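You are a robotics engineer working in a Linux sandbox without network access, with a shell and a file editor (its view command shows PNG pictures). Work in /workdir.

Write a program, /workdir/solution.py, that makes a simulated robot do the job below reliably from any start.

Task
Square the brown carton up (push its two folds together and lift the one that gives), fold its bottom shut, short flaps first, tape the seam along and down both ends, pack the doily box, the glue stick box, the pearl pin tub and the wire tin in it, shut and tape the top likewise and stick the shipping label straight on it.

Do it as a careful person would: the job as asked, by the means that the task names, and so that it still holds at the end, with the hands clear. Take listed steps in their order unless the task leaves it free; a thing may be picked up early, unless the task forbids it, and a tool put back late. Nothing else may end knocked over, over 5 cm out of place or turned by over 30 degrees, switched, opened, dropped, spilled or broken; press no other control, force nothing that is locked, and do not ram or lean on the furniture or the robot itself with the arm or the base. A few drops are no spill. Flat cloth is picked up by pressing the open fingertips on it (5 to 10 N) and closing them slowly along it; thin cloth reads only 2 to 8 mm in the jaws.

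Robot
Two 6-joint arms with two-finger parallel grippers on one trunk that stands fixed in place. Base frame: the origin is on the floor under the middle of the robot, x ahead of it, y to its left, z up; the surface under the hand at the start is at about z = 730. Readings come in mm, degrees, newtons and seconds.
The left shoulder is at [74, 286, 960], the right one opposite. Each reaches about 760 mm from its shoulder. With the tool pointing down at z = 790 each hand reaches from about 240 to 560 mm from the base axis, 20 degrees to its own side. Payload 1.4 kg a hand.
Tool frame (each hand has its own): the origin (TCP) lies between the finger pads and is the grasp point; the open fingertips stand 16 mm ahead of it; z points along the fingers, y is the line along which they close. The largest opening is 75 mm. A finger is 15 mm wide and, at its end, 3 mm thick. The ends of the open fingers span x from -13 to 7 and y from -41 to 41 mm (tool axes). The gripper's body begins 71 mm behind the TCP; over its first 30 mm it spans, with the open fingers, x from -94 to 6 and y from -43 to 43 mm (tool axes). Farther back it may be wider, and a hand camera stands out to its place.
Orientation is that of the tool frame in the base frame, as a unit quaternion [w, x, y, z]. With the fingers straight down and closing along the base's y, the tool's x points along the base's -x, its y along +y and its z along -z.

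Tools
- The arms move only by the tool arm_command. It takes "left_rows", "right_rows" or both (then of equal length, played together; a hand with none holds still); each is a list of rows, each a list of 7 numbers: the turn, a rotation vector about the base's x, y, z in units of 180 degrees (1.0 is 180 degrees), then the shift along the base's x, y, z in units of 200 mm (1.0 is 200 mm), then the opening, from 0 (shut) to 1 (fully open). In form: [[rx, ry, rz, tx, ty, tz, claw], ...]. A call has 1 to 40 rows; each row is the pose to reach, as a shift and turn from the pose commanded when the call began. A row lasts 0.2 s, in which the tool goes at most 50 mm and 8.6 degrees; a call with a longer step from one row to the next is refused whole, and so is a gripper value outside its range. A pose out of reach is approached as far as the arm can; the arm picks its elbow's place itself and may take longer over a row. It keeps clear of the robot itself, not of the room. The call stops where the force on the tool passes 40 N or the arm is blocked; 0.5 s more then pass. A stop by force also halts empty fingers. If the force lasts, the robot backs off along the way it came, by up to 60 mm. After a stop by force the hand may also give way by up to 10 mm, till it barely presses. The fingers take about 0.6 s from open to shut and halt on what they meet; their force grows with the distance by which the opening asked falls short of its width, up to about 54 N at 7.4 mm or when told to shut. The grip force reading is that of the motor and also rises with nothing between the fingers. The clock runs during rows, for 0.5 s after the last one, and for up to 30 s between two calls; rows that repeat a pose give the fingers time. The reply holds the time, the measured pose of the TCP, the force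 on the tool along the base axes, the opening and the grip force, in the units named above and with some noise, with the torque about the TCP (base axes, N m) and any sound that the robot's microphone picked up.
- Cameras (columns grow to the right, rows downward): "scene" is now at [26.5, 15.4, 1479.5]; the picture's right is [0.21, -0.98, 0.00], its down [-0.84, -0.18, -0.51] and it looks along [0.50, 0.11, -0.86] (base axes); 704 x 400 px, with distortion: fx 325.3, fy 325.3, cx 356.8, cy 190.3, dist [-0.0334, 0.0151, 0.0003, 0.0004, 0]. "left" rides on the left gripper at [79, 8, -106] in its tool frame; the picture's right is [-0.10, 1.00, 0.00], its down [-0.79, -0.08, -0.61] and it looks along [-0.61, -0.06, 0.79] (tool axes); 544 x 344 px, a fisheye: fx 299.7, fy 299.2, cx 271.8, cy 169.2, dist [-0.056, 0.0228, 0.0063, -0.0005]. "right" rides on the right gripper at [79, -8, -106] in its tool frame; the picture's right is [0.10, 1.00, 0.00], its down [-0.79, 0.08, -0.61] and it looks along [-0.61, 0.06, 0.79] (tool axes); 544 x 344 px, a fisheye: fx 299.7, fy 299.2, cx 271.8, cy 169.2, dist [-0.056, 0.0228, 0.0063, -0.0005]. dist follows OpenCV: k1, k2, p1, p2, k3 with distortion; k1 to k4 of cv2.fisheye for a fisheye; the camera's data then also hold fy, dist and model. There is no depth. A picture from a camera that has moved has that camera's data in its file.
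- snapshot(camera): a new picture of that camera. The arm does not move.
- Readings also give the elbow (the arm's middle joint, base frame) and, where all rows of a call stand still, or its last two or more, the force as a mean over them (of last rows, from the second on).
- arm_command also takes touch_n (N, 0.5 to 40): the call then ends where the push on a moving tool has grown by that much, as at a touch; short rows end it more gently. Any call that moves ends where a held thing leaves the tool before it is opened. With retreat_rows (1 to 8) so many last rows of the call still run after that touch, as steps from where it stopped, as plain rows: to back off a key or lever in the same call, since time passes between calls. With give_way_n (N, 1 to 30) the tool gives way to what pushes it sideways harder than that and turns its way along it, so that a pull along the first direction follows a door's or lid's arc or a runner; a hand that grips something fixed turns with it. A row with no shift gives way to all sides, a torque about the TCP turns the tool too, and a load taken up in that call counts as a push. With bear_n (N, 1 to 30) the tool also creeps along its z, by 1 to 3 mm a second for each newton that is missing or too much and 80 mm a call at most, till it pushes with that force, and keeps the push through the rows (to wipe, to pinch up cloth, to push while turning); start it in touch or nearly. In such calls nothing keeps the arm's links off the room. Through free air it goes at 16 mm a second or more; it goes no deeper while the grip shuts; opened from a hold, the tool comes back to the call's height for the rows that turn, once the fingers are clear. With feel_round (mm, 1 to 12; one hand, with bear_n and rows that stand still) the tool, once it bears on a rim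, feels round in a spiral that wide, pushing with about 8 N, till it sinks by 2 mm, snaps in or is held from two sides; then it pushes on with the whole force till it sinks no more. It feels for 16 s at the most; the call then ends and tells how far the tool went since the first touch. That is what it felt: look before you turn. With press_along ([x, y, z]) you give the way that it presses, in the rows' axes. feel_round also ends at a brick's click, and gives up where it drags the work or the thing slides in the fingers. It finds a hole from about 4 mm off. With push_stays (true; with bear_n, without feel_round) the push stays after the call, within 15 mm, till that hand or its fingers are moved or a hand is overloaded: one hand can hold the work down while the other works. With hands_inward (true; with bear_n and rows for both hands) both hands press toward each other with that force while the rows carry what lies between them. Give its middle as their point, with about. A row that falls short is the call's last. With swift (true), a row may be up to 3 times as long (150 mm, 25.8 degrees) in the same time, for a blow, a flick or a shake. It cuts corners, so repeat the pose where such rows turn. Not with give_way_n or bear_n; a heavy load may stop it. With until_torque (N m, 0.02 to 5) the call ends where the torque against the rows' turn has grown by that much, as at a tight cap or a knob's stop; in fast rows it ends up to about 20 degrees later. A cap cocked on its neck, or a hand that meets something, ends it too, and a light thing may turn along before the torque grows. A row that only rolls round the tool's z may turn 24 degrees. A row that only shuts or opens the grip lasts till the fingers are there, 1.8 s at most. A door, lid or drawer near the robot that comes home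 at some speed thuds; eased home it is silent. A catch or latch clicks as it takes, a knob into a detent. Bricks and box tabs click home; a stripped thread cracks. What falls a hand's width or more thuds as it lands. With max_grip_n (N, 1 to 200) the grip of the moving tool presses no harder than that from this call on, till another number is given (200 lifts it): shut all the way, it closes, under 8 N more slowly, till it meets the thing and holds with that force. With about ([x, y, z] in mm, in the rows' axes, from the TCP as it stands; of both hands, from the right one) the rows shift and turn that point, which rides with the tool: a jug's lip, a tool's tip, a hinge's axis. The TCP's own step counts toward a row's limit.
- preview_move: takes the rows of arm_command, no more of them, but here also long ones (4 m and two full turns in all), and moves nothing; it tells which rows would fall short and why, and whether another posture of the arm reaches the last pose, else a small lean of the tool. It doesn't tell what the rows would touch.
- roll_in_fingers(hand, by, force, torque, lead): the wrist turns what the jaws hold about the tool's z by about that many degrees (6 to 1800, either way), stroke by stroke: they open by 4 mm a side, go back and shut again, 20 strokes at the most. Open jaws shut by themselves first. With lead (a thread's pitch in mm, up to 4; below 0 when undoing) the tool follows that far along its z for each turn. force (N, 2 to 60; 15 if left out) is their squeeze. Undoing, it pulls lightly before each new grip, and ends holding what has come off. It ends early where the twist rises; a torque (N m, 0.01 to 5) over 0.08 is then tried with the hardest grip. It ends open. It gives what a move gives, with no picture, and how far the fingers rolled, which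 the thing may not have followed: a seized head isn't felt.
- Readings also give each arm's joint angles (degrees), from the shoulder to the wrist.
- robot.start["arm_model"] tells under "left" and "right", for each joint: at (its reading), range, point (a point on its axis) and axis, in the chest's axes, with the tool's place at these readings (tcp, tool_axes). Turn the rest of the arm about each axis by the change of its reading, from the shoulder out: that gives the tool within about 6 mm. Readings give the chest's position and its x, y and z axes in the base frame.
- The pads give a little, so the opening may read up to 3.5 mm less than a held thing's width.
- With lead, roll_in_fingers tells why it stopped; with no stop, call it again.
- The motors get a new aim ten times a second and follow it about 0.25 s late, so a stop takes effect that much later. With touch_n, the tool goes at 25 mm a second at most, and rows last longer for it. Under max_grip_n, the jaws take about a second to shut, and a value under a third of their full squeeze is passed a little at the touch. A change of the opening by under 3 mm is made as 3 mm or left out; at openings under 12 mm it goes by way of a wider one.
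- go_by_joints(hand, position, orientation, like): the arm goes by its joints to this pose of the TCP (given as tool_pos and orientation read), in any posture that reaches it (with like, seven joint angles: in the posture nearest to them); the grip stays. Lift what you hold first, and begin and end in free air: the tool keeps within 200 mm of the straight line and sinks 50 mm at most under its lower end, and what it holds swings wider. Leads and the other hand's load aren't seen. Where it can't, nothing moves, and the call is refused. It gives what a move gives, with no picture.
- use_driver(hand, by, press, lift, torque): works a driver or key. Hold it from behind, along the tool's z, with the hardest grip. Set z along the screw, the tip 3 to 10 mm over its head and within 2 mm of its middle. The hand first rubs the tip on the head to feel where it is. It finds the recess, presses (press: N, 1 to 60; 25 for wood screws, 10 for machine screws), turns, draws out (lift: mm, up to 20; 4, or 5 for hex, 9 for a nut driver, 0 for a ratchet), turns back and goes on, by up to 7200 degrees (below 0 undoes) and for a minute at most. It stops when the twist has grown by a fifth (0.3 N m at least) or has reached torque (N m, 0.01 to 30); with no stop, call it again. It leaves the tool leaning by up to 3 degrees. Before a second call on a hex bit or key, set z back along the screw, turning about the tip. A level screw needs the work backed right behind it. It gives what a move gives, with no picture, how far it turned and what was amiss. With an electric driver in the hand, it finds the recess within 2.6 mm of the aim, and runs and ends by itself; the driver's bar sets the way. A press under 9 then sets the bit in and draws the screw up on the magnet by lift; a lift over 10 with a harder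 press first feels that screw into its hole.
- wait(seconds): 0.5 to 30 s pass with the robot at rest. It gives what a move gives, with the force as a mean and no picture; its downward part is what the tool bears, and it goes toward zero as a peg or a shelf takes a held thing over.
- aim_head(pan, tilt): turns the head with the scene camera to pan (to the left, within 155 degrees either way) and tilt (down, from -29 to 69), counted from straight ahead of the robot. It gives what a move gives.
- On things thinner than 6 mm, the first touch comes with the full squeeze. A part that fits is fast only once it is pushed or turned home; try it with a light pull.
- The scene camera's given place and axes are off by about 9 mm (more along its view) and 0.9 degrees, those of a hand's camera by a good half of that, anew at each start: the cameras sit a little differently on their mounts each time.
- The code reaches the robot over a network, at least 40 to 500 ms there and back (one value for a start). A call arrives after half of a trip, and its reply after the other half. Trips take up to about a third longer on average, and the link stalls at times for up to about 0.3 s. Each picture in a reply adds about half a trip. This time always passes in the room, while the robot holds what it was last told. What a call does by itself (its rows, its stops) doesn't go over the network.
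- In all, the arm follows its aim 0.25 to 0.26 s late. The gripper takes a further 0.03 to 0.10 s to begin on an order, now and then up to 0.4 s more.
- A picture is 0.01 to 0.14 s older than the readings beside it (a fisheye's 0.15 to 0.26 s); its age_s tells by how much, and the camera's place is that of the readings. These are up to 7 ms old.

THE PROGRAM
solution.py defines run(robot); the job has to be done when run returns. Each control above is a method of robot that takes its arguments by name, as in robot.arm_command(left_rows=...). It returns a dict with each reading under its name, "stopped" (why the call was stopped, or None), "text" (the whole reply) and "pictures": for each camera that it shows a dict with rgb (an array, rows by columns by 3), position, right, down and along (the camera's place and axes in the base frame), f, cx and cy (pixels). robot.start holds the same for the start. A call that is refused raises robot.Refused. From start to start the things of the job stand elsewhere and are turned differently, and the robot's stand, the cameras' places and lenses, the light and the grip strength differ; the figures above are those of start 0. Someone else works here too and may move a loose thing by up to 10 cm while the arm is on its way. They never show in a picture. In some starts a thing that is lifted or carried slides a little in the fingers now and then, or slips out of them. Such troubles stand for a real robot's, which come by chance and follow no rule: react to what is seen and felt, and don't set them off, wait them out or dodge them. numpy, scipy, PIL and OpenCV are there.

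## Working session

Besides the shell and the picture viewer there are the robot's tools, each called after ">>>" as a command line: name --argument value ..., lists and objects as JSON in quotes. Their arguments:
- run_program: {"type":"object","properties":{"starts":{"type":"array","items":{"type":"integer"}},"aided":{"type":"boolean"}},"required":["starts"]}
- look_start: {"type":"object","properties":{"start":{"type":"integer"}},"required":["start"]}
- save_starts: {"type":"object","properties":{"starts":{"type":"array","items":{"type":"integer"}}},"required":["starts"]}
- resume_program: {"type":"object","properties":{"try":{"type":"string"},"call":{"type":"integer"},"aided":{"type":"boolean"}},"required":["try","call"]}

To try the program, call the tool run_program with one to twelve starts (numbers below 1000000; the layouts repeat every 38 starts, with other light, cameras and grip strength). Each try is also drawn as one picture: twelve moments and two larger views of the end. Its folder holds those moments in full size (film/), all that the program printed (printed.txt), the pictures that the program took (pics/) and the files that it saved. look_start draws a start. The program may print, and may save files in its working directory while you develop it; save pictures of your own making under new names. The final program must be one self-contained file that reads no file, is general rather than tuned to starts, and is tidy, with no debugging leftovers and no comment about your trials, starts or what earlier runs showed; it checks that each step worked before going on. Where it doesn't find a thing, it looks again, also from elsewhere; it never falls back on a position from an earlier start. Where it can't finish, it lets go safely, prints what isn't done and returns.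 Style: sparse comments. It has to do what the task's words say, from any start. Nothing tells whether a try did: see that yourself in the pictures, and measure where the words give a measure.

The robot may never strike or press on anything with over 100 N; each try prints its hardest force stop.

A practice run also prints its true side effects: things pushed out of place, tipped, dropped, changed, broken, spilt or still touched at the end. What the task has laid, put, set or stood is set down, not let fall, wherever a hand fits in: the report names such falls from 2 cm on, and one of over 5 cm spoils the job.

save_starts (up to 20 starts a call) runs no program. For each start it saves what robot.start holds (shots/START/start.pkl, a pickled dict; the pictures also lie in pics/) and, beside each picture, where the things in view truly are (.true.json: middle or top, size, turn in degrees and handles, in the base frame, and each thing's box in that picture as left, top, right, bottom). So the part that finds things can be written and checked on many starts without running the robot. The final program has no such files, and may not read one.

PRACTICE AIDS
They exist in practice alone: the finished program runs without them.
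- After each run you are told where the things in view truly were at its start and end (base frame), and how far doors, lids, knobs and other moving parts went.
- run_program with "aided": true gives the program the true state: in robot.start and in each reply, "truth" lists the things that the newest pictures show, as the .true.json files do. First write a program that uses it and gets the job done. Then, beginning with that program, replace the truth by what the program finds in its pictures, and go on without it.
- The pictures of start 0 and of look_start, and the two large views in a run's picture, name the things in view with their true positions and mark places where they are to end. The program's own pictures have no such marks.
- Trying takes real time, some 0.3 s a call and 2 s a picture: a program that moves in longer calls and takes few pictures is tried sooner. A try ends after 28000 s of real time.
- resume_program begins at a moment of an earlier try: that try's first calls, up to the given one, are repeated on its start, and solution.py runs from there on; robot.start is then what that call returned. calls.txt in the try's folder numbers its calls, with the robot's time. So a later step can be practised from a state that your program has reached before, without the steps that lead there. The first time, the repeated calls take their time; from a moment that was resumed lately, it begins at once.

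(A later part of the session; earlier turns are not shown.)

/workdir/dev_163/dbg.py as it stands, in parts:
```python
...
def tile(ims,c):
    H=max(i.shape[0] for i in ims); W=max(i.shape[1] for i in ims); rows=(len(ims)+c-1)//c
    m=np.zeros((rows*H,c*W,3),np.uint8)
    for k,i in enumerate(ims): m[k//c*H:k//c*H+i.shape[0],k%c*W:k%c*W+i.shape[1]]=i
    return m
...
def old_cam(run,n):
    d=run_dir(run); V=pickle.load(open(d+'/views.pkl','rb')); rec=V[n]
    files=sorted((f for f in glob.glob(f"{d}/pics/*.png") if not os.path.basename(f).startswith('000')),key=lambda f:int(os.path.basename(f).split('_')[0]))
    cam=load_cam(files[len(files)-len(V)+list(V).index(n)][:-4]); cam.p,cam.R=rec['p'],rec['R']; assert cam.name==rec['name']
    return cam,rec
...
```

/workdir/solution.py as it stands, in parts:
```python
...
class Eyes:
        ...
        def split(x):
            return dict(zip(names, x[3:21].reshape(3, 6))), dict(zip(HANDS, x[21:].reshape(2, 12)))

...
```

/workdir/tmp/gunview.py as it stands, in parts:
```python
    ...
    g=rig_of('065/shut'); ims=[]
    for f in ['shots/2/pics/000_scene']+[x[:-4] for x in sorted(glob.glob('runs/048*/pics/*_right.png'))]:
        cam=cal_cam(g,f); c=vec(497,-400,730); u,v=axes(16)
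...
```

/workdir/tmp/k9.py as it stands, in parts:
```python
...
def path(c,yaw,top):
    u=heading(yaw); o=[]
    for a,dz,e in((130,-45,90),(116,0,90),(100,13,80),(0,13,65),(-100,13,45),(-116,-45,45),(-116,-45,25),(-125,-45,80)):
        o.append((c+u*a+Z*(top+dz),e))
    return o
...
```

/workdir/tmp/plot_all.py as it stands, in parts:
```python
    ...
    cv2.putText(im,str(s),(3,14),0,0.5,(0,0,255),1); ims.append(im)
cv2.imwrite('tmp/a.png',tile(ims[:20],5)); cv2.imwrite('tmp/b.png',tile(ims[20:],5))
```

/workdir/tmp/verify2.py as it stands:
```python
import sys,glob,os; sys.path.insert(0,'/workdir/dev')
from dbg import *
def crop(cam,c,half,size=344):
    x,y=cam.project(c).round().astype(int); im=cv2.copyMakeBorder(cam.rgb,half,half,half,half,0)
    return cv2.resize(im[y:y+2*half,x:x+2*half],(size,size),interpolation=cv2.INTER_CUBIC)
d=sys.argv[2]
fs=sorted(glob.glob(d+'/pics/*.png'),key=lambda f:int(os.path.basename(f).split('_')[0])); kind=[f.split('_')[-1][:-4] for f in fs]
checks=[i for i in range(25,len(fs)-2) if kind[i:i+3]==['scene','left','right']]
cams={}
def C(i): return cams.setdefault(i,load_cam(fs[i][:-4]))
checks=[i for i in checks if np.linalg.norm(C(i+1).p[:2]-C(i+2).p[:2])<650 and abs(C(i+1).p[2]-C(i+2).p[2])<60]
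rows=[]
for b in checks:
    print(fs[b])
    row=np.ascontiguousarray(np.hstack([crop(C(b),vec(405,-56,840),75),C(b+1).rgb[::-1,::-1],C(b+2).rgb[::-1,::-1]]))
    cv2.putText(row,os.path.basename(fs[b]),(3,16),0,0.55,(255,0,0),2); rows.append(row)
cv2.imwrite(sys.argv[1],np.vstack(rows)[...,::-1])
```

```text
truly, at the end (base frame, mm): brown carton middle [471.0, -6.0, 777.0], turned -49.0 degrees; glue stick box middle [438.0, -13.0, 748.0], turned -49.0 degrees; shipping label middle [396.0, -63.0, 825.0], turned -139.0 degrees; teal tape gun middle [411.0, -378.0, 759.0], turned 26.0 degrees; doily ruffle middle [179.0, 610.0, 769.0], turned 31.0 degrees; ribbon bow middle [284.0, 630.0, 762.0], turned 101.0 degrees; label feeder middle [538.0, 354.0, 767.0], turned -84.0 degrees; pick board middle [171.0, 652.0, 743.0], turned -79.0 degrees; doily ruffle middle [245.0, 710.0, 769.0], turned -63.0 degrees; brown carton back wall middle [367.0, -105.0, 777.0], turned to 92.7 degrees (shut 90.0, open 0.0); brown carton back top flap middle [394.0, -81.0, 823.0], turned to 90.1 degrees (shut 90.0, open 0.0); brown carton right top flap middle [462.0, -106.0, 819.0], turned to 89.9 degrees (shut 90.0, open 0.0); brown carton right wall middle [486.0, -132.0, 777.0], turned to 87.3 degrees (shut 90.0, open 0.0)
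truly, parts that move: brown carton left wall turns from 90 (shut) to 0 (open) degrees: 2 at the start, 2 to 135 on the way, 87.3 at the end; brown carton left top flap turns from 90 (shut) to 0 (open) degrees: 0 at the start, -5.7 to 95.8 on the way, 89.8 at the end; brown carton left bottom flap turns from 90 (shut) to 0 (open) degrees: 0 at the start, -5.6 to 96.3 on the way, 89.7 at the end; brown carton front top flap turns from 90 (shut) to 0 (open) degrees: 0 at the start, -1.4 to 90.3 on the way, 90.2 at the end; brown carton right wall turns from 90 (shut) to 0 (open) degrees: 2 at the start, 2 to 92 on the way, 87.3 at the end; brown carton front bottom flap turns from 90 (shut) to 0 (open) degrees: 0 at the start, -0.4 to 90.4 on the way, 90 at the end; brown carton right bottom flap turns from 90 (shut) to 0 (open) degrees: -0 at the start, -0 to 159.1 on the way, 89.7 at the end; brown carton right top flap turns from 90 (shut) to 0 (open) degrees: -0 at the start, -0.8 to 158.4 on the way, 89.9 at the end
The carton is packed, taped and labelled.

start 8249: the program ran to its end; ended at 1269 s after 610 calls; force stops 0; side effects: none; picture: runs/164_start8249/film.png
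truly, at the start (base frame, mm): doily box middle [642.0, 86.0, 746.0], turned -51.0 degrees; brown carton inside top [388.0, 114.0, 803.0], turned -124.0 degrees; glue stick box middle [723.0, 376.0, 741.0], turned -149.0 degrees; pearl pin tub middle [433.0, -229.0, 747.0], turned -12.0 degrees; wire tin middle [445.0, -408.0, 743.0], turned 155.0 degrees; shipping label middle [781.0, 204.0, 805.0], turned -135.0 degrees; brown carton back wall middle [343.0, -24.0, 741.0], turned to 178.0 degrees (shut 90.0, open 0.0); brown carton back top flap middle [410.0, -70.0, 741.0], turned to 0.0 degrees (shut 90.0, open 0.0); brown carton left bottom flap middle [374.0, 160.0, 738.0], turned to 0.0 degrees (shut 90.0, open 0.0); brown carton right bottom flap middle [262.0, -6.0, 734.0], turned to -0.0 degrees (shut 90.0, open 0.0); brown carton back bottom flap middle [275.0, 21.0, 741.0], turned to 0.0 degrees (shut 90.0, open 0.0); brown carton front bottom flap middle [354.0, 137.0, 732.0], turned to 0.0 degrees (shut 90.0, open 0.0); teal tape gun middle [215.0, -301.0, 759.0], turned -24.0 degrees; brown carton left wall middle [438.0, 117.0, 738.0], turned to 2.0 degrees (shut 90.0, open 0.0); brown carton left top flap middle [502.0, 73.0, 738.0], turned to 0.0 degrees (shut 90.0, open 0.0); brown carton front top flap middle [488.0, 46.0, 732.0], turned to 0.0 degrees (shut 90.0, open 0.0)
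truly, at the end (base frame, mm): brown carton middle [474.0, -4.0, 777.0], turned -50.0 degrees; brown carton inside top [419.0, -51.0, 738.0], turned -50.0 degrees; shipping label middle [400.0, -59.0, 825.0], turned -142.0 degrees; teal tape gun middle [219.0, -302.0, 759.0], turned -22.0 degrees; brown carton back wall middle [369.0, -102.0, 777.0], turned to 92.7 degrees (shut 90.0, open 0.0); brown carton back top flap middle [396.0, -79.0, 823.0], turned to 90.2 degrees (shut 90.0, open 0.0); brown carton right top flap middle [463.0, -105.0, 819.0], turned to 90.6 degrees (shut 90.0, open 0.0); brown carton right wall middle [487.0, -131.0, 777.0], turned to 87.3 degrees (shut 90.0, open 0.0); brown carton left wall middle [356.0, 25.0, 777.0], turned to 87.3 degrees (shut 90.0, open 0.0)
truly, parts that move: brown carton back wall turns from 90 (shut) to 0 (open) degrees: 178 at the start, 45 to 178 on the way, 92.7 at the end; brown carton back top flap turns from 90 (shut) to 0 (open) degrees: 0 at the start, -1.7 to 90.4 on the way, 90.2 at the end; brown carton left bottom flap turns from 90 (shut) to 0 (open) degrees: 0 at the start, -5.3 to 100.6 on the way, 89.7 at the end; brown carton right bottom flap turns from 90 (shut) to 0 (open) degrees: -0 at the start, -0 to 164.7 on the way, 89.7 at the end; brown carton back bottom flap turns from 90 (shut) to 0 (open) degrees: 0 at the start, -2.7 to 90.3 on the way, 90 at the end; brown carton front bottom flap turns from 90 (shut) to 0 (open) degrees: 0 at the start, -1.5 to 90.4 on the way, 90 at the end; brown carton left wall turns from 90 (shut) to 0 (open) degrees: 2 at the start, 2 to 135 on the way, 87.3 at the end; brown carton left top flap turns from 90 (shut) to 0 (open) degrees: 0 at the start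, -5.7 to 98.9 on the way, 89.9 at the end
The carton is packed, taped and labelled.

start 8209: the program ran to its end; ended at 1093 s after 562 calls; force stops 0; side effects: none; picture: runs/164_start8209/film.png
truly, at the start (base frame, mm): brown carton middle [374.0, -62.0, 732.0], turned -79.0 degrees; doily box middle [421.0, 171.0, 746.0], turned 13.0 degrees; brown carton inside top [335.0, -69.0, 803.0], turned -79.0 degrees; glue stick box middle [384.0, 356.0, 741.0], turned 84.0 degrees; pearl pin tub middle [769.0, -385.0, 747.0], turned 51.0 degrees; wire tin middle [683.0, -338.0, 743.0], turned -94.0 degrees; shipping label middle [549.0, 273.0, 805.0], turned -90.0 degrees; brown carton left wall middle [369.0, -32.0, 738.0], turned to 2.0 degrees (shut 90.0, open 0.0); brown carton left bottom flap middle [293.0, -47.0, 738.0], turned to 0.0 degrees (shut 90.0, open 0.0); brown carton left top flap middle [445.0, -17.0, 738.0], turned to 0.0 degrees (shut 90.0, open 0.0); brown carton front bottom flap middle [294.0, -77.0, 732.0], turned to 0.0 degrees (shut 90.0, open 0.0); brown carton front top flap middle [454.0, -46.0, 732.0], turned to 0.0 degrees (shut 90.0, open 0.0); brown carton right bottom flap middle [331.0, -243.0, 734.0], turned to -0.0 degrees (shut 90.0, open 0.0); label feeder middle [575.0, 273.0, 767.0], turned -90.0 degrees; teal tape gun middle [507.0, -485.0, 759.0], turned 21.0 degrees; brown carton back bottom flap middle [321.0, -215.0, 741.0], turned to 0.0 degrees (shut 90.0, open 0.0)
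truly, at the end (base frame, mm): brown carton middle [474.0, -12.0, 777.0], turned -51.0 degrees; glue stick box middle [438.0, -9.0, 748.0], turned -49.0 degrees; shipping label middle [402.0, -66.0, 825.0], turned -141.0 degrees; doily ruffle middle [285.0, 504.0, 769.0], turned 31.0 degrees; doily ruffle middle [202.0, 488.0, 769.0], turned -16.0 degrees; ribbon bow middle [390.0, 524.0, 762.0], turned 101.0 degrees; doily ruffle middle [268.0, 588.0, 769.0], turned -110.0 degrees; doily ruffle middle [186.0, 572.0, 769.0], turned -157.0 degrees; pick board middle [277.0, 546.0, 743.0], turned -79.0 degrees; doily ruffle middle [351.0, 604.0, 769.0], turned -63.0 degrees; teal tape gun middle [505.0, -487.0, 759.0], turned 22.0 degrees; label feeder middle [575.0, 273.0, 767.0], turned -90.0 degrees; brown carton back wall middle [366.0, -107.0, 777.0], turned to 92.7 degrees (shut 90.0, open 0.0); brown carton back top flap middle [394.0, -84.0, 823.0], turned to 90.1 degrees (shut 90.0, open 0.0); brown carton right top flap middle [460.0, -112.0, 819.0], turned to 90.4 degrees (shut 90.0, open 0.0); brown carton right wall middle [483.0, -139.0, 777.0], turned to 87.3 degrees (shut 90.0, open 0.0)
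truly, parts that move: brown carton left wall turns from 90 (shut) to 0 (open) degrees: 2 at the start, 2 to 135 on the way, 87.3 at the end; brown carton left bottom flap turns from 90 (shut) to 0 (open) degrees: 0 at the start, -5.2 to 98.3 on the way, 89.7 at the end; brown carton left top flap turns from 90 (shut) to 0 (open) degrees: 0 at the start, -5.6 to 96 on the way, 89.8 at the end; brown carton front bottom flap turns from 90 (shut) to 0 (open) degrees: 0 at the start, -0.7 to 90.4 on the way, 90 at the end; brown carton front top flap turns from 90 (shut) to 0 (open) degrees: 0 at the start, -1.3 to 90.4 on the way, 90.1 at the end; brown carton right bottom flap turns from 90 (shut) to 0 (open) degrees: -0 at the start, -0 to 159.3 on the way, 89.7 at the end; brown carton back bottom flap turns from 90 (shut) to 0 (open) degrees: 0 at the start, -1.4 to 90.3 on the way, 90 at the end; brown carton back wall turns from 90 (shut) to 0 (open) degrees: 178 at the start, 45 to 178 on the way, 92.7 at the end
The carton is packed, taped and labelled.

start 8214: the program ran to its end; ended at 1005 s after 540 calls; force stops 0; side effects: none; picture: runs/164_start8214/film.png
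truly, at the start (base frame, mm): brown carton middle [428.0, -118.0, 732.0], turned -79.0 degrees; doily box middle [341.0, 159.0, 746.0], turned 22.0 degrees; brown carton inside top [389.0, -125.0, 803.0], turned -79.0 degrees; glue stick box middle [407.0, 292.0, 741.0], turned -25.0 degrees; pearl pin tub middle [703.0, -320.0, 747.0], turned -118.0 degrees; wire tin middle [748.0, -397.0, 743.0], turned -61.0 degrees; shipping label middle [580.0, 295.0, 805.0], turned -113.0 degrees; brown carton left bottom flap middle [346.0, -103.0, 738.0], turned to 0.0 degrees (shut 90.0, open 0.0); brown carton left wall middle [422.0, -88.0, 738.0], turned to 2.0 degrees (shut 90.0, open 0.0); brown carton front bottom flap middle [348.0, -134.0, 732.0], turned to 0.0 degrees (shut 90.0, open 0.0); brown carton left top flap middle [498.0, -73.0, 738.0], turned to 0.0 degrees (shut 90.0, open 0.0); brown carton front top flap middle [507.0, -102.0, 732.0], turned to 0.0 degrees (shut 90.0, open 0.0); brown carton right bottom flap middle [385.0, -300.0, 734.0], turned to -0.0 degrees (shut 90.0, open 0.0); brown carton back bottom flap middle [375.0, -271.0, 741.0], turned to 0.0 degrees (shut 90.0, open 0.0); teal tape gun middle [497.0, -482.0, 759.0], turned 16.0 degrees; label feeder middle [603.0, 285.0, 767.0], turned -113.0 degrees
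truly, at the end (base frame, mm): brown carton middle [474.0, -20.0, 777.0], turned -53.0 degrees; shipping label middle [402.0, -76.0, 826.0], turned -146.0 degrees; doily ruffle middle [285.0, 504.0, 769.0], turned 31.0 degrees; doily ruffle middle [202.0, 488.0, 769.0], turned -16.0 degrees; ribbon bow middle [390.0, 524.0, 762.0], turned 101.0 degrees; doily ruffle middle [268.0, 588.0, 769.0], turned -110.0 degrees; doily ruffle middle [186.0, 572.0, 769.0], turned -157.0 degrees; pick board middle [277.0, 546.0, 743.0], turned -79.0 degrees; doily ruffle middle [351.0, 604.0, 769.0], turned -63.0 degrees; teal tape gun middle [493.0, -482.0, 759.0], turned 16.0 degrees; brown carton back wall middle [364.0, -112.0, 777.0], turned to 92.7 degrees (shut 90.0, open 0.0); label feeder middle [604.0, 285.0, 767.0], turned -113.0 degrees; brown carton back top flap middle [392.0, -91.0, 823.0], turned to 90.1 degrees (shut 90.0, open 0.0); brown carton right top flap middle [458.0, -120.0, 819.0], turned to 89.9 degrees (shut 90.0, open 0.0); brown carton right wall middle [481.0, -147.0, 777.0], turned to 87.3 degrees (shut 90.0, open 0.0)
truly, parts that move: brown carton left bottom flap turns from 90 (shut) to 0 (open) degrees: 0 at the start, -5 to 97.3 on the way, 89.7 at the end; brown carton left wall turns from 90 (shut) to 0 (open) degrees: 2 at the start, 2 to 135 on the way, 87.3 at the end; brown carton front bottom flap turns from 90 (shut) to 0 (open) degrees: 0 at the start, 0 to 90.5 on the way, 90 at the end; brown carton left top flap turns from 90 (shut) to 0 (open) degrees: 0 at the start, -5 to 97.1 on the way, 89.9 at the end; brown carton front top flap turns from 90 (shut) to 0 (open) degrees: 0 at the start, -1.3 to 90.3 on the way, 90.2 at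 the end; brown carton right bottom flap turns from 90 (shut) to 0 (open) degrees: -0 at the start, -0 to 161.7 on the way, 89.7 at the end; brown carton back bottom flap turns from 90 (shut) to 0 (open) degrees: 0 at the start, -1.2 to 90.3 on the way, 90 at the end; brown carton back wall turns from 90 (shut) to 0 (open) degrees: 178 at the start, 45 to 178 on the way, 92.7 at the end
The carton is packed, taped and labelled.

start 8260: the program ran to its end; ended at 1273 s after 605 calls; force stops 0; side effects: none; picture: runs/164_start8260/film.png
truly, at the start (base frame, mm): brown carton middle [391.0, 30.0, 732.0], turned -103.0 degrees; doily box middle [601.0, 159.0, 746.0], turned 122.0 degrees; brown carton inside top [352.0, 39.0, 803.0], turned -103.0 degrees; glue stick box middle [646.0, 314.0, 741.0], turned 145.0 degrees; pearl pin tub middle [481.0, -271.0, 747.0], turned -106.0 degrees; wire tin middle [466.0, -406.0, 743.0], turned 82.0 degrees; shipping label middle [776.0, 184.0, 805.0], turned -132.0 degrees; teal tape gun middle [216.0, -301.0, 759.0], turned -22.0 degrees; doily ruffle middle [688.0, 602.0, 769.0], turned -61.0 degrees; brown carton right top flap middle [427.0, -153.0, 734.0], turned to -0.0 degrees (shut 90.0, open 0.0); brown carton right wall middle [351.0, -136.0, 734.0], turned to 2.0 degrees (shut 90.0, open 0.0); brown carton back top flap middle [437.0, -125.0, 741.0], turned to 0.0 degrees (shut 90.0, open 0.0); brown carton right bottom flap middle [276.0, -117.0, 734.0], turned to -0.0 degrees (shut 90.0, open 0.0)
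truly, at the end (base frame, mm): brown carton middle [474.0, -11.0, 777.0], turned -53.0 degrees; brown carton inside top [417.0, -54.0, 738.0], turned -53.0 degrees; shipping label middle [402.0, -64.0, 825.0], turned -142.0 degrees; teal tape gun middle [213.0, -301.0, 759.0], turned -22.0 degrees; brown carton back wall middle [364.0, -102.0, 777.0], turned to 92.6 degrees (shut 90.0, open 0.0); brown carton back top flap middle [392.0, -81.0, 823.0], turned to 90.1 degrees (shut 90.0, open 0.0); brown carton right top flap middle [458.0, -110.0, 819.0], turned to 90.3 degrees (shut 90.0, open 0.0); brown carton right wall middle [481.0, -138.0, 777.0], turned to 87.4 degrees (shut 90.0, open 0.0); brown carton left wall middle [357.0, 24.0, 777.0], turned to 87.4 degrees (shut 90.0, open 0.0)
truly, parts that move: brown carton right top flap turns from 90 (shut) to 0 (open) degrees: -0 at the start, -0 to 158.3 on the way, 90.3 at the end; brown carton right wall turns from 90 (shut) to 0 (open) degrees: 2 at the start, 2 to 135 on the way, 87.4 at the end; brown carton back top flap turns from 90 (shut) to 0 (open) degrees: 0 at the start, -1 to 90.4 on the way, 90.1 at the end; brown carton right bottom flap turns from 90 (shut) to 0 (open) degrees: -0 at the start, -0 to 158 on the way, 89.7 at the end; brown carton left bottom flap turns from 90 (shut) to 0 (open) degrees: 0 at the start, -5.1 to 98 on the way, 89.7 at the end; brown carton back wall turns from 90 (shut) to 0 (open) degrees: 178 at the start, 45 to 178 on the way, 92.6 at the end; brown carton back bottom flap turns from 90 (shut) to 0 (open) degrees: 0 at the start, -1.2 to 90.4 on the way, 90 at the end; brown carton front bottom flap turns from 90 (shut) to 0 (open) degrees: 0 at the start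, 0 to 90.4 on the way, 90 at the end
The carton is packed, taped and labelled.

start 8218: the program ran to its end; ended at 1107 s after 551 calls; force stops 0; side effects: none; picture: runs/164_start8218/film.png
truly, at the start (base frame, mm): brown carton middle [352.0, -16.0, 732.0], turned -63.0 degrees; doily box middle [326.0, 185.0, 746.0], turned 142.0 degrees; brown carton inside top [317.0, -34.0, 803.0], turned -63.0 degrees; glue stick box middle [262.0, 298.0, 741.0], turned -101.0 degrees; pearl pin tub middle [581.0, -236.0, 747.0], turned 35.0 degrees; wire tin middle [682.0, -313.0, 743.0], turned -10.0 degrees; shipping label middle [494.0, 233.0, 805.0], turned -94.0 degrees; brown carton left top flap middle [408.0, 46.0, 738.0], turned to 0.0 degrees (shut 90.0, open 0.0); label feeder middle [520.0, 232.0, 767.0], turned -94.0 degrees; brown carton left wall middle [339.0, 10.0, 738.0], turned to 2.0 degrees (shut 90.0, open 0.0); brown carton front top flap middle [425.0, 21.0, 732.0], turned to 0.0 degrees (shut 90.0, open 0.0); brown carton left bottom flap middle [270.0, -25.0, 738.0], turned to 0.0 degrees (shut 90.0, open 0.0); brown carton front bottom flap middle [280.0, -54.0, 732.0], turned to 0.0 degrees (shut 90.0, open 0.0); teal tape gun middle [485.0, -448.0, 759.0], turned 21.0 degrees; brown carton back top flap middle [489.0, -104.0, 741.0], turned to 0.0 degrees (shut 90.0, open 0.0); brown carton right bottom flap middle [361.0, -203.0, 734.0], turned to -0.0 degrees (shut 90.0, open 0.0)
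truly, at the end (base frame, mm): shipping label middle [392.0, -53.0, 825.0], turned -146.0 degrees; doily ruffle middle [249.0, 539.0, 769.0], turned 31.0 degrees; doily ruffle middle [167.0, 523.0, 769.0], turned -16.0 degrees; ribbon bow middle [355.0, 559.0, 762.0], turned 101.0 degrees; doily ruffle middle [233.0, 623.0, 769.0], turned -110.0 degrees; pick board middle [241.0, 581.0, 743.0], turned -79.0 degrees; doily ruffle middle [151.0, 607.0, 769.0], turned -157.0 degrees; doily ruffle middle [316.0, 639.0, 769.0], turned -63.0 degrees; teal tape gun middle [482.0, -446.0, 759.0], turned 21.0 degrees; label feeder middle [520.0, 232.0, 767.0], turned -94.0 degrees; brown carton right top flap middle [448.0, -105.0, 819.0], turned to 89.8 degrees (shut 90.0, open 0.0); brown carton back wall middle [354.0, -93.0, 777.0], turned to 92.7 degrees (shut 90.0, open 0.0); brown carton back top flap middle [383.0, -73.0, 823.0], turned to 90.1 degrees (shut 90.0, open 0.0); brown carton right wall middle [469.0, -133.0, 777.0], turned to 87.3 degrees (shut 90.0, open 0.0); brown carton left wall middle [352.0, 34.0, 777.0], turned to 87.3 degrees (shut 90.0, open 0.0)
truly, parts that move: brown carton left top flap turns from 90 (shut) to 0 (open) degrees: 0 at the start, -5.1 to 99.1 on the way, 89.8 at the end; brown carton left wall turns from 90 (shut) to 0 (open) degrees: 2 at the start, 2 to 135 on the way, 87.3 at the end; brown carton front top flap turns from 90 (shut) to 0 (open) degrees: 0 at the start, -1.3 to 90.3 on the way, 90.2 at the end; brown carton left bottom flap turns from 90 (shut) to 0 (open) degrees: 0 at the start, -4.6 to 98.1 on the way, 89.7 at the end; brown carton front bottom flap turns from 90 (shut) to 0 (open) degrees: 0 at the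 start, -0.1 to 90.4 on the way, 90 at the end; brown carton back top flap turns from 90 (shut) to 0 (open) degrees: 0 at the start, -1.2 to 90.4 on the way, 90.1 at the end; brown carton right bottom flap turns from 90 (shut) to 0 (open) degrees: -0 at the start, -0 to 158.6 on the way, 89.7 at the end; brown carton back bottom flap turns from 90 (shut) to 0 (open) degrees: 0 at the start, -1.4 to 90.3 on the way, 90 at the end
The carton is packed, taped and labelled.

start 8226: the program ran to its end; ended at 976 s after 563 calls; force stops 0; side effects: none; picture: runs/164_start8226/film.png
truly, at the start (base frame, mm): brown carton middle [345.0, -151.0, 732.0], turned -86.0 degrees; doily box middle [376.0, 83.0, 746.0], turned 55.0 degrees; brown carton inside top [306.0, -154.0, 803.0], turned -86.0 degrees; glue stick box middle [221.0, 193.0, 741.0], turned 18.0 degrees; pearl pin tub middle [570.0, -269.0, 747.0], turned -36.0 degrees; wire tin middle [655.0, -322.0, 743.0], turned -121.0 degrees; shipping label middle [506.0, 264.0, 805.0], turned -94.0 degrees; ribbon bow middle [320.0, 524.0, 762.0], turned 101.0 degrees; doily ruffle middle [214.0, 504.0, 769.0], turned 31.0 degrees; doily ruffle middle [280.0, 604.0, 769.0], turned -63.0 degrees; doily ruffle middle [198.0, 588.0, 769.0], turned -110.0 degrees; pick board middle [206.0, 546.0, 743.0], turned -79.0 degrees; brown carton right bottom flap middle [280.0, -326.0, 734.0], turned to -0.0 degrees (shut 90.0, open 0.0); label feeder middle [532.0, 262.0, 767.0], turned -94.0 degrees; brown carton back bottom flap middle [274.0, -296.0, 741.0], turned to 0.0 degrees (shut 90.0, open 0.0); doily ruffle middle [115.0, 572.0, 769.0], turned -157.0 degrees
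truly, at the end (base frame, mm): brown carton middle [475.0, -11.0, 777.0], turned -55.0 degrees; shipping label middle [402.0, -64.0, 826.0], turned -147.0 degrees; doily ruffle middle [214.0, 504.0, 769.0], turned 31.0 degrees; ribbon bow middle [320.0, 524.0, 762.0], turned 101.0 degrees; doily ruffle middle [132.0, 488.0, 769.0], turned -16.0 degrees; doily ruffle middle [280.0, 604.0, 769.0], turned -63.0 degrees; doily ruffle middle [198.0, 588.0, 769.0], turned -110.0 degrees; pick board middle [206.0, 546.0, 743.0], turned -79.0 degrees; teal tape gun middle [442.0, -475.0, 759.0], turned 25.0 degrees; doily ruffle middle [115.0, 572.0, 769.0], turned -157.0 degrees; label feeder middle [532.0, 263.0, 767.0], turned -94.0 degrees; brown carton back wall middle [361.0, -99.0, 777.0], turned to 92.7 degrees (shut 90.0, open 0.0); brown carton right top flap middle [455.0, -110.0, 819.0], turned to 89.8 degrees (shut 90.0, open 0.0); brown carton back top flap middle [391.0, -79.0, 823.0], turned to 90.1 degrees (shut 90.0, open 0.0); brown carton right wall middle [477.0, -138.0, 777.0], turned to 87.3 degrees (shut 90.0, open 0.0); brown carton left wall middle [359.0, 28.0, 777.0], turned to 87.3 degrees (shut 90.0, open 0.0)
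truly, parts that move: brown carton right bottom flap turns from 90 (shut) to 0 (open) degrees: -0 at the start, -0 to 161.6 on the way, 89.7 at the end; brown carton back bottom flap turns from 90 (shut) to 0 (open) degrees: 0 at the start, -1.4 to 90.3 on the way, 90 at the end; brown carton back wall turns from 90 (shut) to 0 (open) degrees: 178 at the start, 45 to 178 on the way, 92.7 at the end; brown carton left wall turns from 90 (shut) to 0 (open) degrees: 2 at the start, 2 to 135 on the way, 87.3 at the end; brown carton left top flap turns from 90 (shut) to 0 (open) degrees: 0 at the start, -5.4 to 96.6 on the way, 89.8 at the end; brown carton left bottom flap turns from 90 (shut) to 0 (open) degrees: 0 at the start, -5.5 to 95.8 on the way, 89.7 at the end; brown carton front top flap turns from 90 (shut) to 0 (open) degrees: 0 at the start, -1.3 to 90.3 on the way, 90.2 at the end; brown carton front bottom flap turns from 90 (shut) to 0 (open) degrees: 0 at the start, -0.5 to 90.4 on the way, 90 at the end
The carton is packed, taped and labelled.

start 8231: the program ran to its end; ended at 1043 s after 597 calls; force stops 0; side effects: none; picture: runs/164_start8231/film.png
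truly, at the start (base frame, mm): brown carton middle [404.0, -105.0, 732.0], turned -61.0 degrees; doily box middle [442.0, 174.0, 746.0], turned 41.0 degrees; brown carton inside top [370.0, -124.0, 803.0], turned -61.0 degrees; glue stick box middle [270.0, 258.0, 741.0], turned 13.0 degrees; pearl pin tub middle [640.0, -212.0, 747.0], turned -69.0 degrees; wire tin middle [676.0, -320.0, 743.0], turned 153.0 degrees; shipping label middle [546.0, 273.0, 805.0], turned -73.0 degrees; ribbon bow middle [355.0, 559.0, 762.0], turned 101.0 degrees; doily ruffle middle [249.0, 539.0, 769.0], turned 31.0 degrees; doily ruffle middle [316.0, 639.0, 769.0], turned -63.0 degrees; doily ruffle middle [233.0, 623.0, 769.0], turned -110.0 degrees; brown carton left bottom flap middle [322.0, -117.0, 738.0], turned to 0.0 degrees (shut 90.0, open 0.0); doily ruffle middle [167.0, 523.0, 769.0], turned -16.0 degrees; pick board middle [241.0, 581.0, 743.0], turned -79.0 degrees; brown carton front bottom flap middle [333.0, -145.0, 732.0], turned to 0.0 degrees (shut 90.0, open 0.0); brown carton left wall middle [390.0, -79.0, 738.0], turned to 2.0 degrees (shut 90.0, open 0.0)
truly, at the end (base frame, mm): brown carton middle [473.0, -17.0, 777.0], turned -53.0 degrees; glue stick box middle [440.0, -22.0, 748.0], turned -52.0 degrees; shipping label middle [398.0, -73.0, 825.0], turned -144.0 degrees; doily ruffle middle [249.0, 539.0, 769.0], turned 31.0 degrees; doily ruffle middle [167.0, 523.0, 769.0], turned -16.0 degrees; ribbon bow middle [355.0, 559.0, 762.0], turned 101.0 degrees; doily ruffle middle [233.0, 623.0, 769.0], turned -110.0 degrees; pick board middle [241.0, 581.0, 743.0], turned -79.0 degrees; doily ruffle middle [316.0, 639.0, 769.0], turned -63.0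 degrees; doily ruffle middle [151.0, 607.0, 769.0], turned -157.0 degrees; teal tape gun middle [463.0, -454.0, 759.0], turned 19.0 degrees; label feeder middle [571.0, 281.0, 767.0], turned -73.0 degrees; brown carton back wall middle [362.0, -108.0, 777.0], turned to 92.8 degrees (shut 90.0, open 0.0); brown carton back top flap middle [391.0, -87.0, 823.0], turned to 90.1 degrees (shut 90.0, open 0.0); brown carton right top flap middle [456.0, -116.0, 819.0], turned to 89.9 degrees (shut 90.0, open 0.0); brown carton right wall middle [479.0, -144.0, 777.0], turned to 87.2 degrees (shut 90.0, open 0.0)
truly, parts that move: brown carton left bottom flap turns from 90 (shut) to 0 (open) degrees: 0 at the start, -4.9 to 98.7 on the way, 89.7 at the end; brown carton front bottom flap turns from 90 (shut) to 0 (open) degrees: 0 at the start, -0.3 to 90.4 on the way, 90 at the end; brown carton left wall turns from 90 (shut) to 0 (open) degrees: 2 at the start, 2 to 135 on the way, 87.2 at the end; brown carton back bottom flap turns from 90 (shut) to 0 (open) degrees: 0 at the start, -1.3 to 90.3 on the way, 90 at the end; brown carton left top flap turns from 90 (shut) to 0 (open) degrees: 0 at the start, -5.2 to 96.6 on the way, 89.9 at the end; brown carton front top flap turns from 90 (shut) to 0 (open) degrees: 0 at the start, -1.8 to 90.4 on the way, 90.2 at the end; brown carton back top flap turns from 90 (shut) to 0 (open) degrees: 0 at the start, -1.6 to 90.4 on the way, 90.1 at the end; brown carton back wall turns from 90 (shut) to 0 (open) degrees: 178 at the start, 45 to 178 on the way, 92.8 at the end
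The carton is packed, taped and labelled.

start 8236: the program ran to its end; ended at 1085 s after 565 calls; force stops 0; side effects: none; picture: runs/164_start8236/film.png
truly, at the start (base frame, mm): brown carton middle [342.0, -32.0, 732.0], turned -81.0 degrees; doily box middle [269.0, 211.0, 746.0], turned 115.0 degrees; brown carton inside top [303.0, -38.0, 803.0], turned -81.0 degrees; glue stick box middle [493.0, 204.0, 741.0], turned -40.0 degrees; pearl pin tub middle [698.0, -347.0, 747.0], turned -142.0 degrees; wire tin middle [560.0, -187.0, 743.0], turned 27.0 degrees; shipping label middle [562.0, 346.0, 805.0], turned -103.0 degrees; doily ruffle middle [214.0, 574.0, 769.0], turned 31.0 degrees; ribbon bow middle [320.0, 595.0, 762.0], turned 101.0 degrees; doily ruffle middle [132.0, 558.0, 769.0], turned -16.0 degrees; doily ruffle middle [198.0, 659.0, 769.0], turned -110.0 degrees; pick board middle [206.0, 617.0, 743.0], turned -79.0 degrees; doily ruffle middle [280.0, 675.0, 769.0], turned -63.0 degrees; doily ruffle middle [115.0, 643.0, 769.0], turned -157.0 degrees; teal tape gun middle [449.0, -402.0, 759.0], turned 19.0 degrees; brown carton right bottom flap middle [293.0, -212.0, 734.0], turned to -0.0 degrees (shut 90.0, open 0.0)
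truly, at the end (base frame, mm): brown carton middle [473.0, -9.0, 777.0], turned -50.0 degrees; shipping label middle [403.0, -67.0, 826.0], turned -141.0 degrees; doily ruffle middle [214.0, 574.0, 769.0], turned 31.0 degrees; ribbon bow middle [320.0, 595.0, 762.0], turned 101.0 degrees; doily ruffle middle [132.0, 558.0, 769.0], turned -16.0 degrees; teal tape gun middle [447.0, -402.0, 759.0], turned 20.0 degrees; doily ruffle middle [198.0, 659.0, 769.0], turned -110.0 degrees; pick board middle [206.0, 617.0, 743.0], turned -79.0 degrees; doily ruffle middle [280.0, 675.0, 769.0], turned -63.0 degrees; label feeder middle [588.0, 341.0, 767.0], turned -104.0 degrees; brown carton back wall middle [367.0, -106.0, 777.0], turned to 92.7 degrees (shut 90.0, open 0.0); brown carton back top flap middle [394.0, -83.0, 823.0], turned to 90.2 degrees (shut 90.0, open 0.0); brown carton right top flap middle [461.0, -109.0, 819.0], turned to 90.1 degrees (shut 90.0, open 0.0); brown carton right wall middle [485.0, -135.0, 777.0], turned to 87.3 degrees (shut 90.0, open 0.0)
truly, parts that move: brown carton right bottom flap turns from 90 (shut) to 0 (open) degrees: -0 at the start, -0 to 161.7 on the way, 89.7 at the end; brown carton left wall turns from 90 (shut) to 0 (open) degrees: 2 at the start, 2 to 135 on the way, 87.3 at the end; brown carton left top flap turns from 90 (shut) to 0 (open) degrees: 0 at the start, -4.9 to 98.6 on the way, 89.9 at the end; brown carton left bottom flap turns from 90 (shut) to 0 (open) degrees: 0 at the start, -5 to 98 on the way, 89.7 at the end; brown carton front top flap turns from 90 (shut) to 0 (open) degrees: 0 at the start, -1.3 to 90.4 on the way, 90.2 at the end; brown carton front bottom flap turns from 90 (shut)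 to 0 (open) degrees: 0 at the start, -0.2 to 90.5 on the way, 90 at the end; brown carton back wall turns from 90 (shut) to 0 (open) degrees: 178 at the start, 45 to 178 on the way, 92.7 at the end; brown carton back top flap turns from 90 (shut) to 0 (open) degrees: 0 at the start, -2.4 to 90.4 on the way, 90.2 at the end
The carton is packed, taped and labelled.
```

```bash
cd /workdir; R=$(ls -d runs/164_start*); python3 tmp/verify.py tmp/v1.png $(echo "$R" | head -6); python3 tmp/verify.py tmp/v2.png $(echo "$R" | tail -6); for d in $R; do echo $d $(grep -ci "thud\|left the tool\|slipp" $d/calls.txt); done; head -5 runs/164_start8211/calls.txt
```

```text
runs/164_start8201 0
runs/164_start8204 0
runs/164_start8209 0
runs/164_start8211 0
runs/164_start8214 0
runs/164_start8218 0
runs/164_start8222 0
runs/164_start8226 0
runs/164_start8231 0
runs/164_start8236 0
runs/164_start8249 0
runs/164_start8260 0
1 3.0 s arm_command
2 4.1 s go_by_joints
3 5.2 s go_by_joints
4 6.7 s aim_head
5 7.0 s snapshot
```

View /workdir/tmp/v1.png

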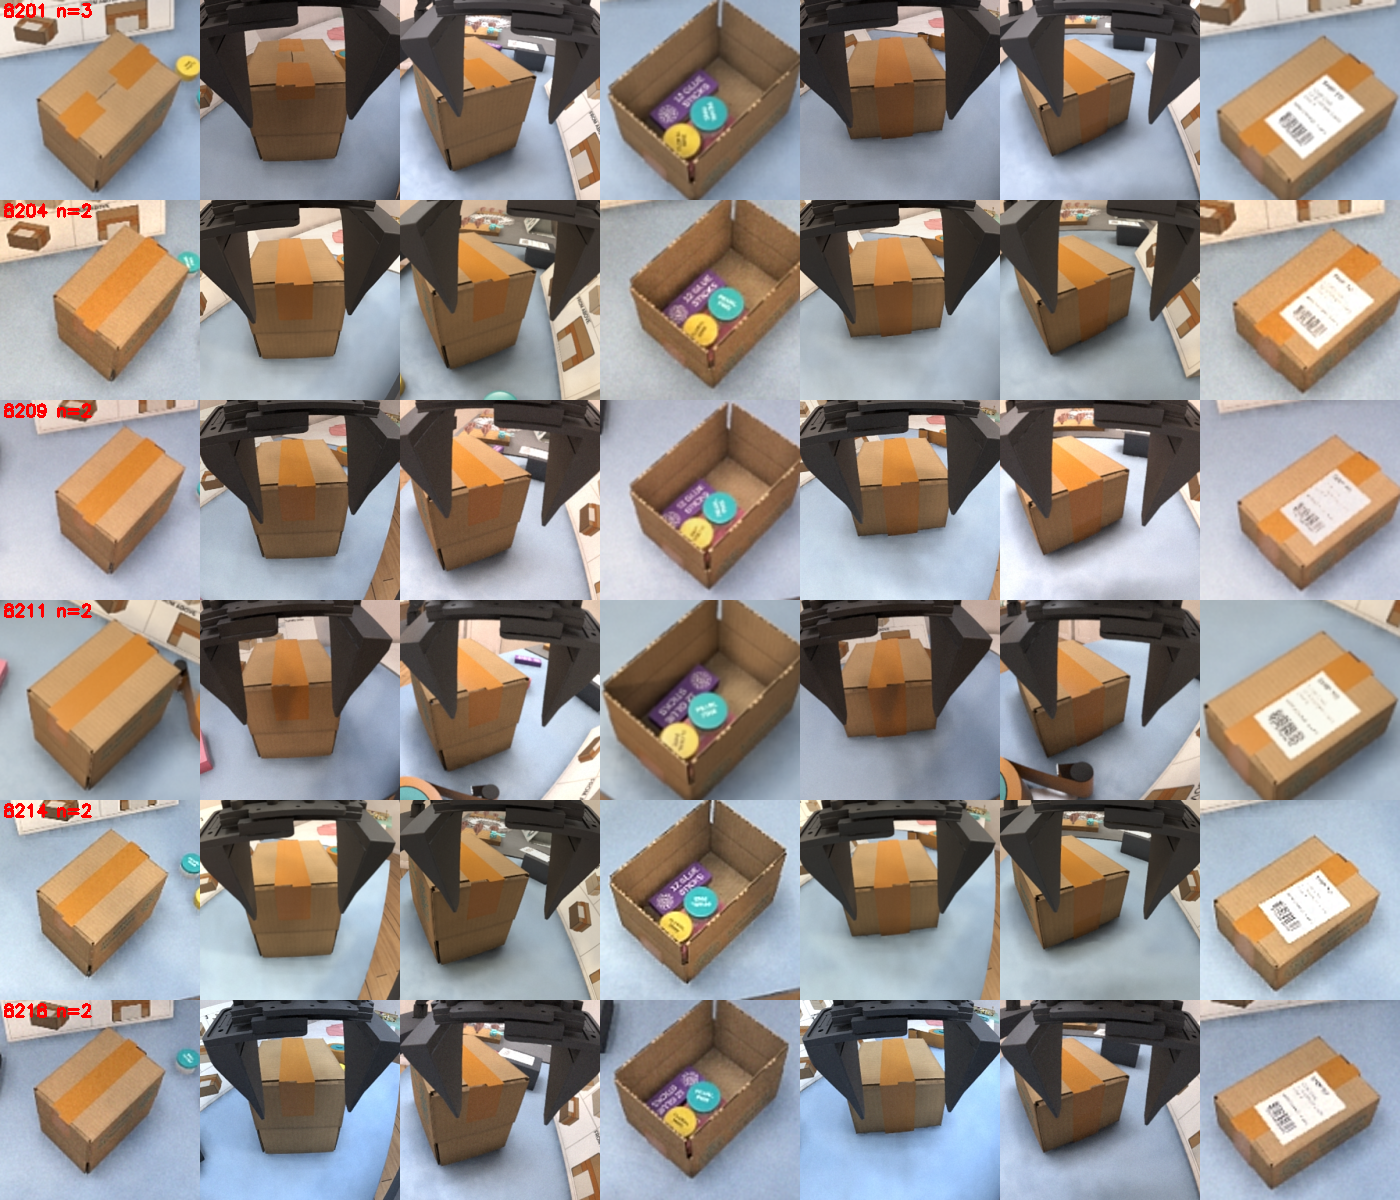

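View /workdir/tmp/v2.png

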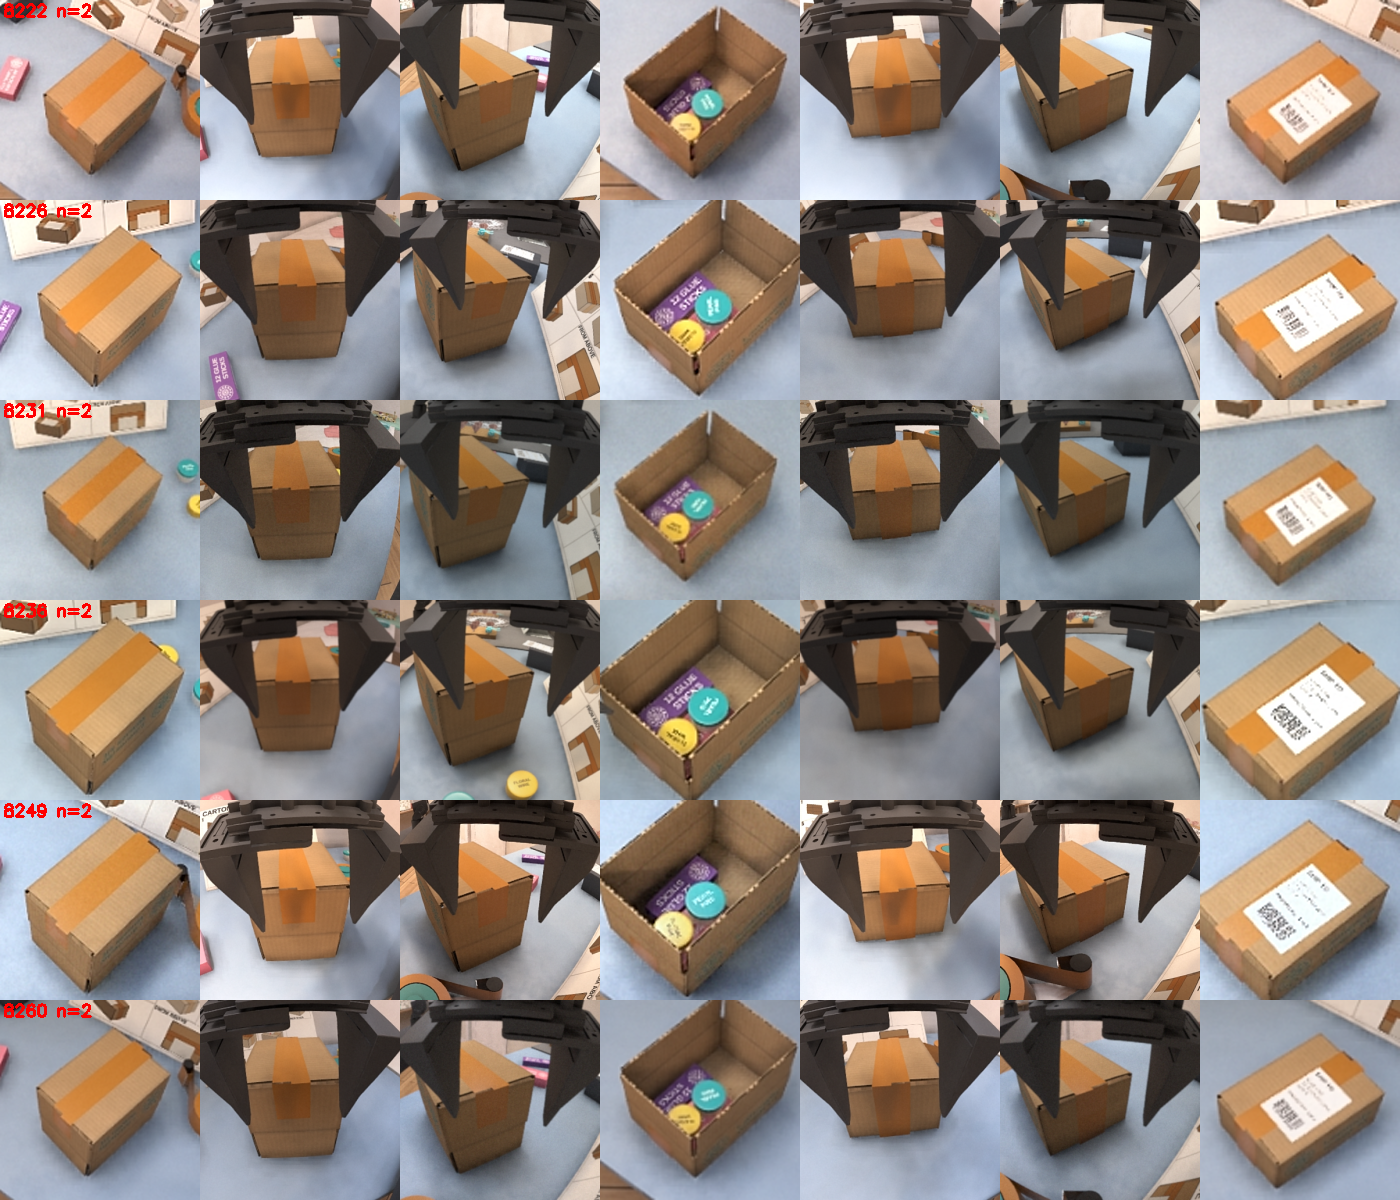

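```bash
cd /workdir; python3 tmp/verify2.py tmp/v8201.png runs/164_start8201; python3 - <<'EOF'
import sys,glob,os; sys.path.insert(0,'/workdir/dev')
from dbg import *
d='runs/164_start8201'
fs=sorted(glob.glob(d+'/pics/*.png'),key=lambda f:int(os.path.basename(f).split('_')[0]))
n=lambda f:int(os.path.basename(f).split('_')[0])
sel=[f for f in fs if 230<n(f)<400 and f.endswith('right.png')]
print([n(f) for f in sel])
ims=[]
for f in sel[:20]:
    im=cv2.resize(cv2.imread(f)[::-1,::-1],None,fx=.6,fy=.6,interpolation=cv2.INTER_AREA); cv2.putText(im,str(n(f)),(3,16),0,0.55,(0,0,255),2); ims.append(im)
cv2.imwrite('tmp/b.png',tile(ims,4))
EOF
cmp solution.py runs/164_start8201/solution.py && echo same; grep -n "open(\|pickle\|trace(\|truth\|TODO" solution.py
```

```text
runs/164_start8201/pics/301_scene.png
runs/164_start8201/pics/373_scene.png
runs/164_start8201/pics/591_scene.png
[232, 252, 264, 267, 309, 320, 334, 337, 381]
same
1558:def in_the_open(gun, lie=GUN):
1589:        if not in_the_open(gun, lie):
2357:            return in_the_open(at) and next((grip for grip in grips if self.gun_fits(at, grip, blocks) >= 0), None)
```

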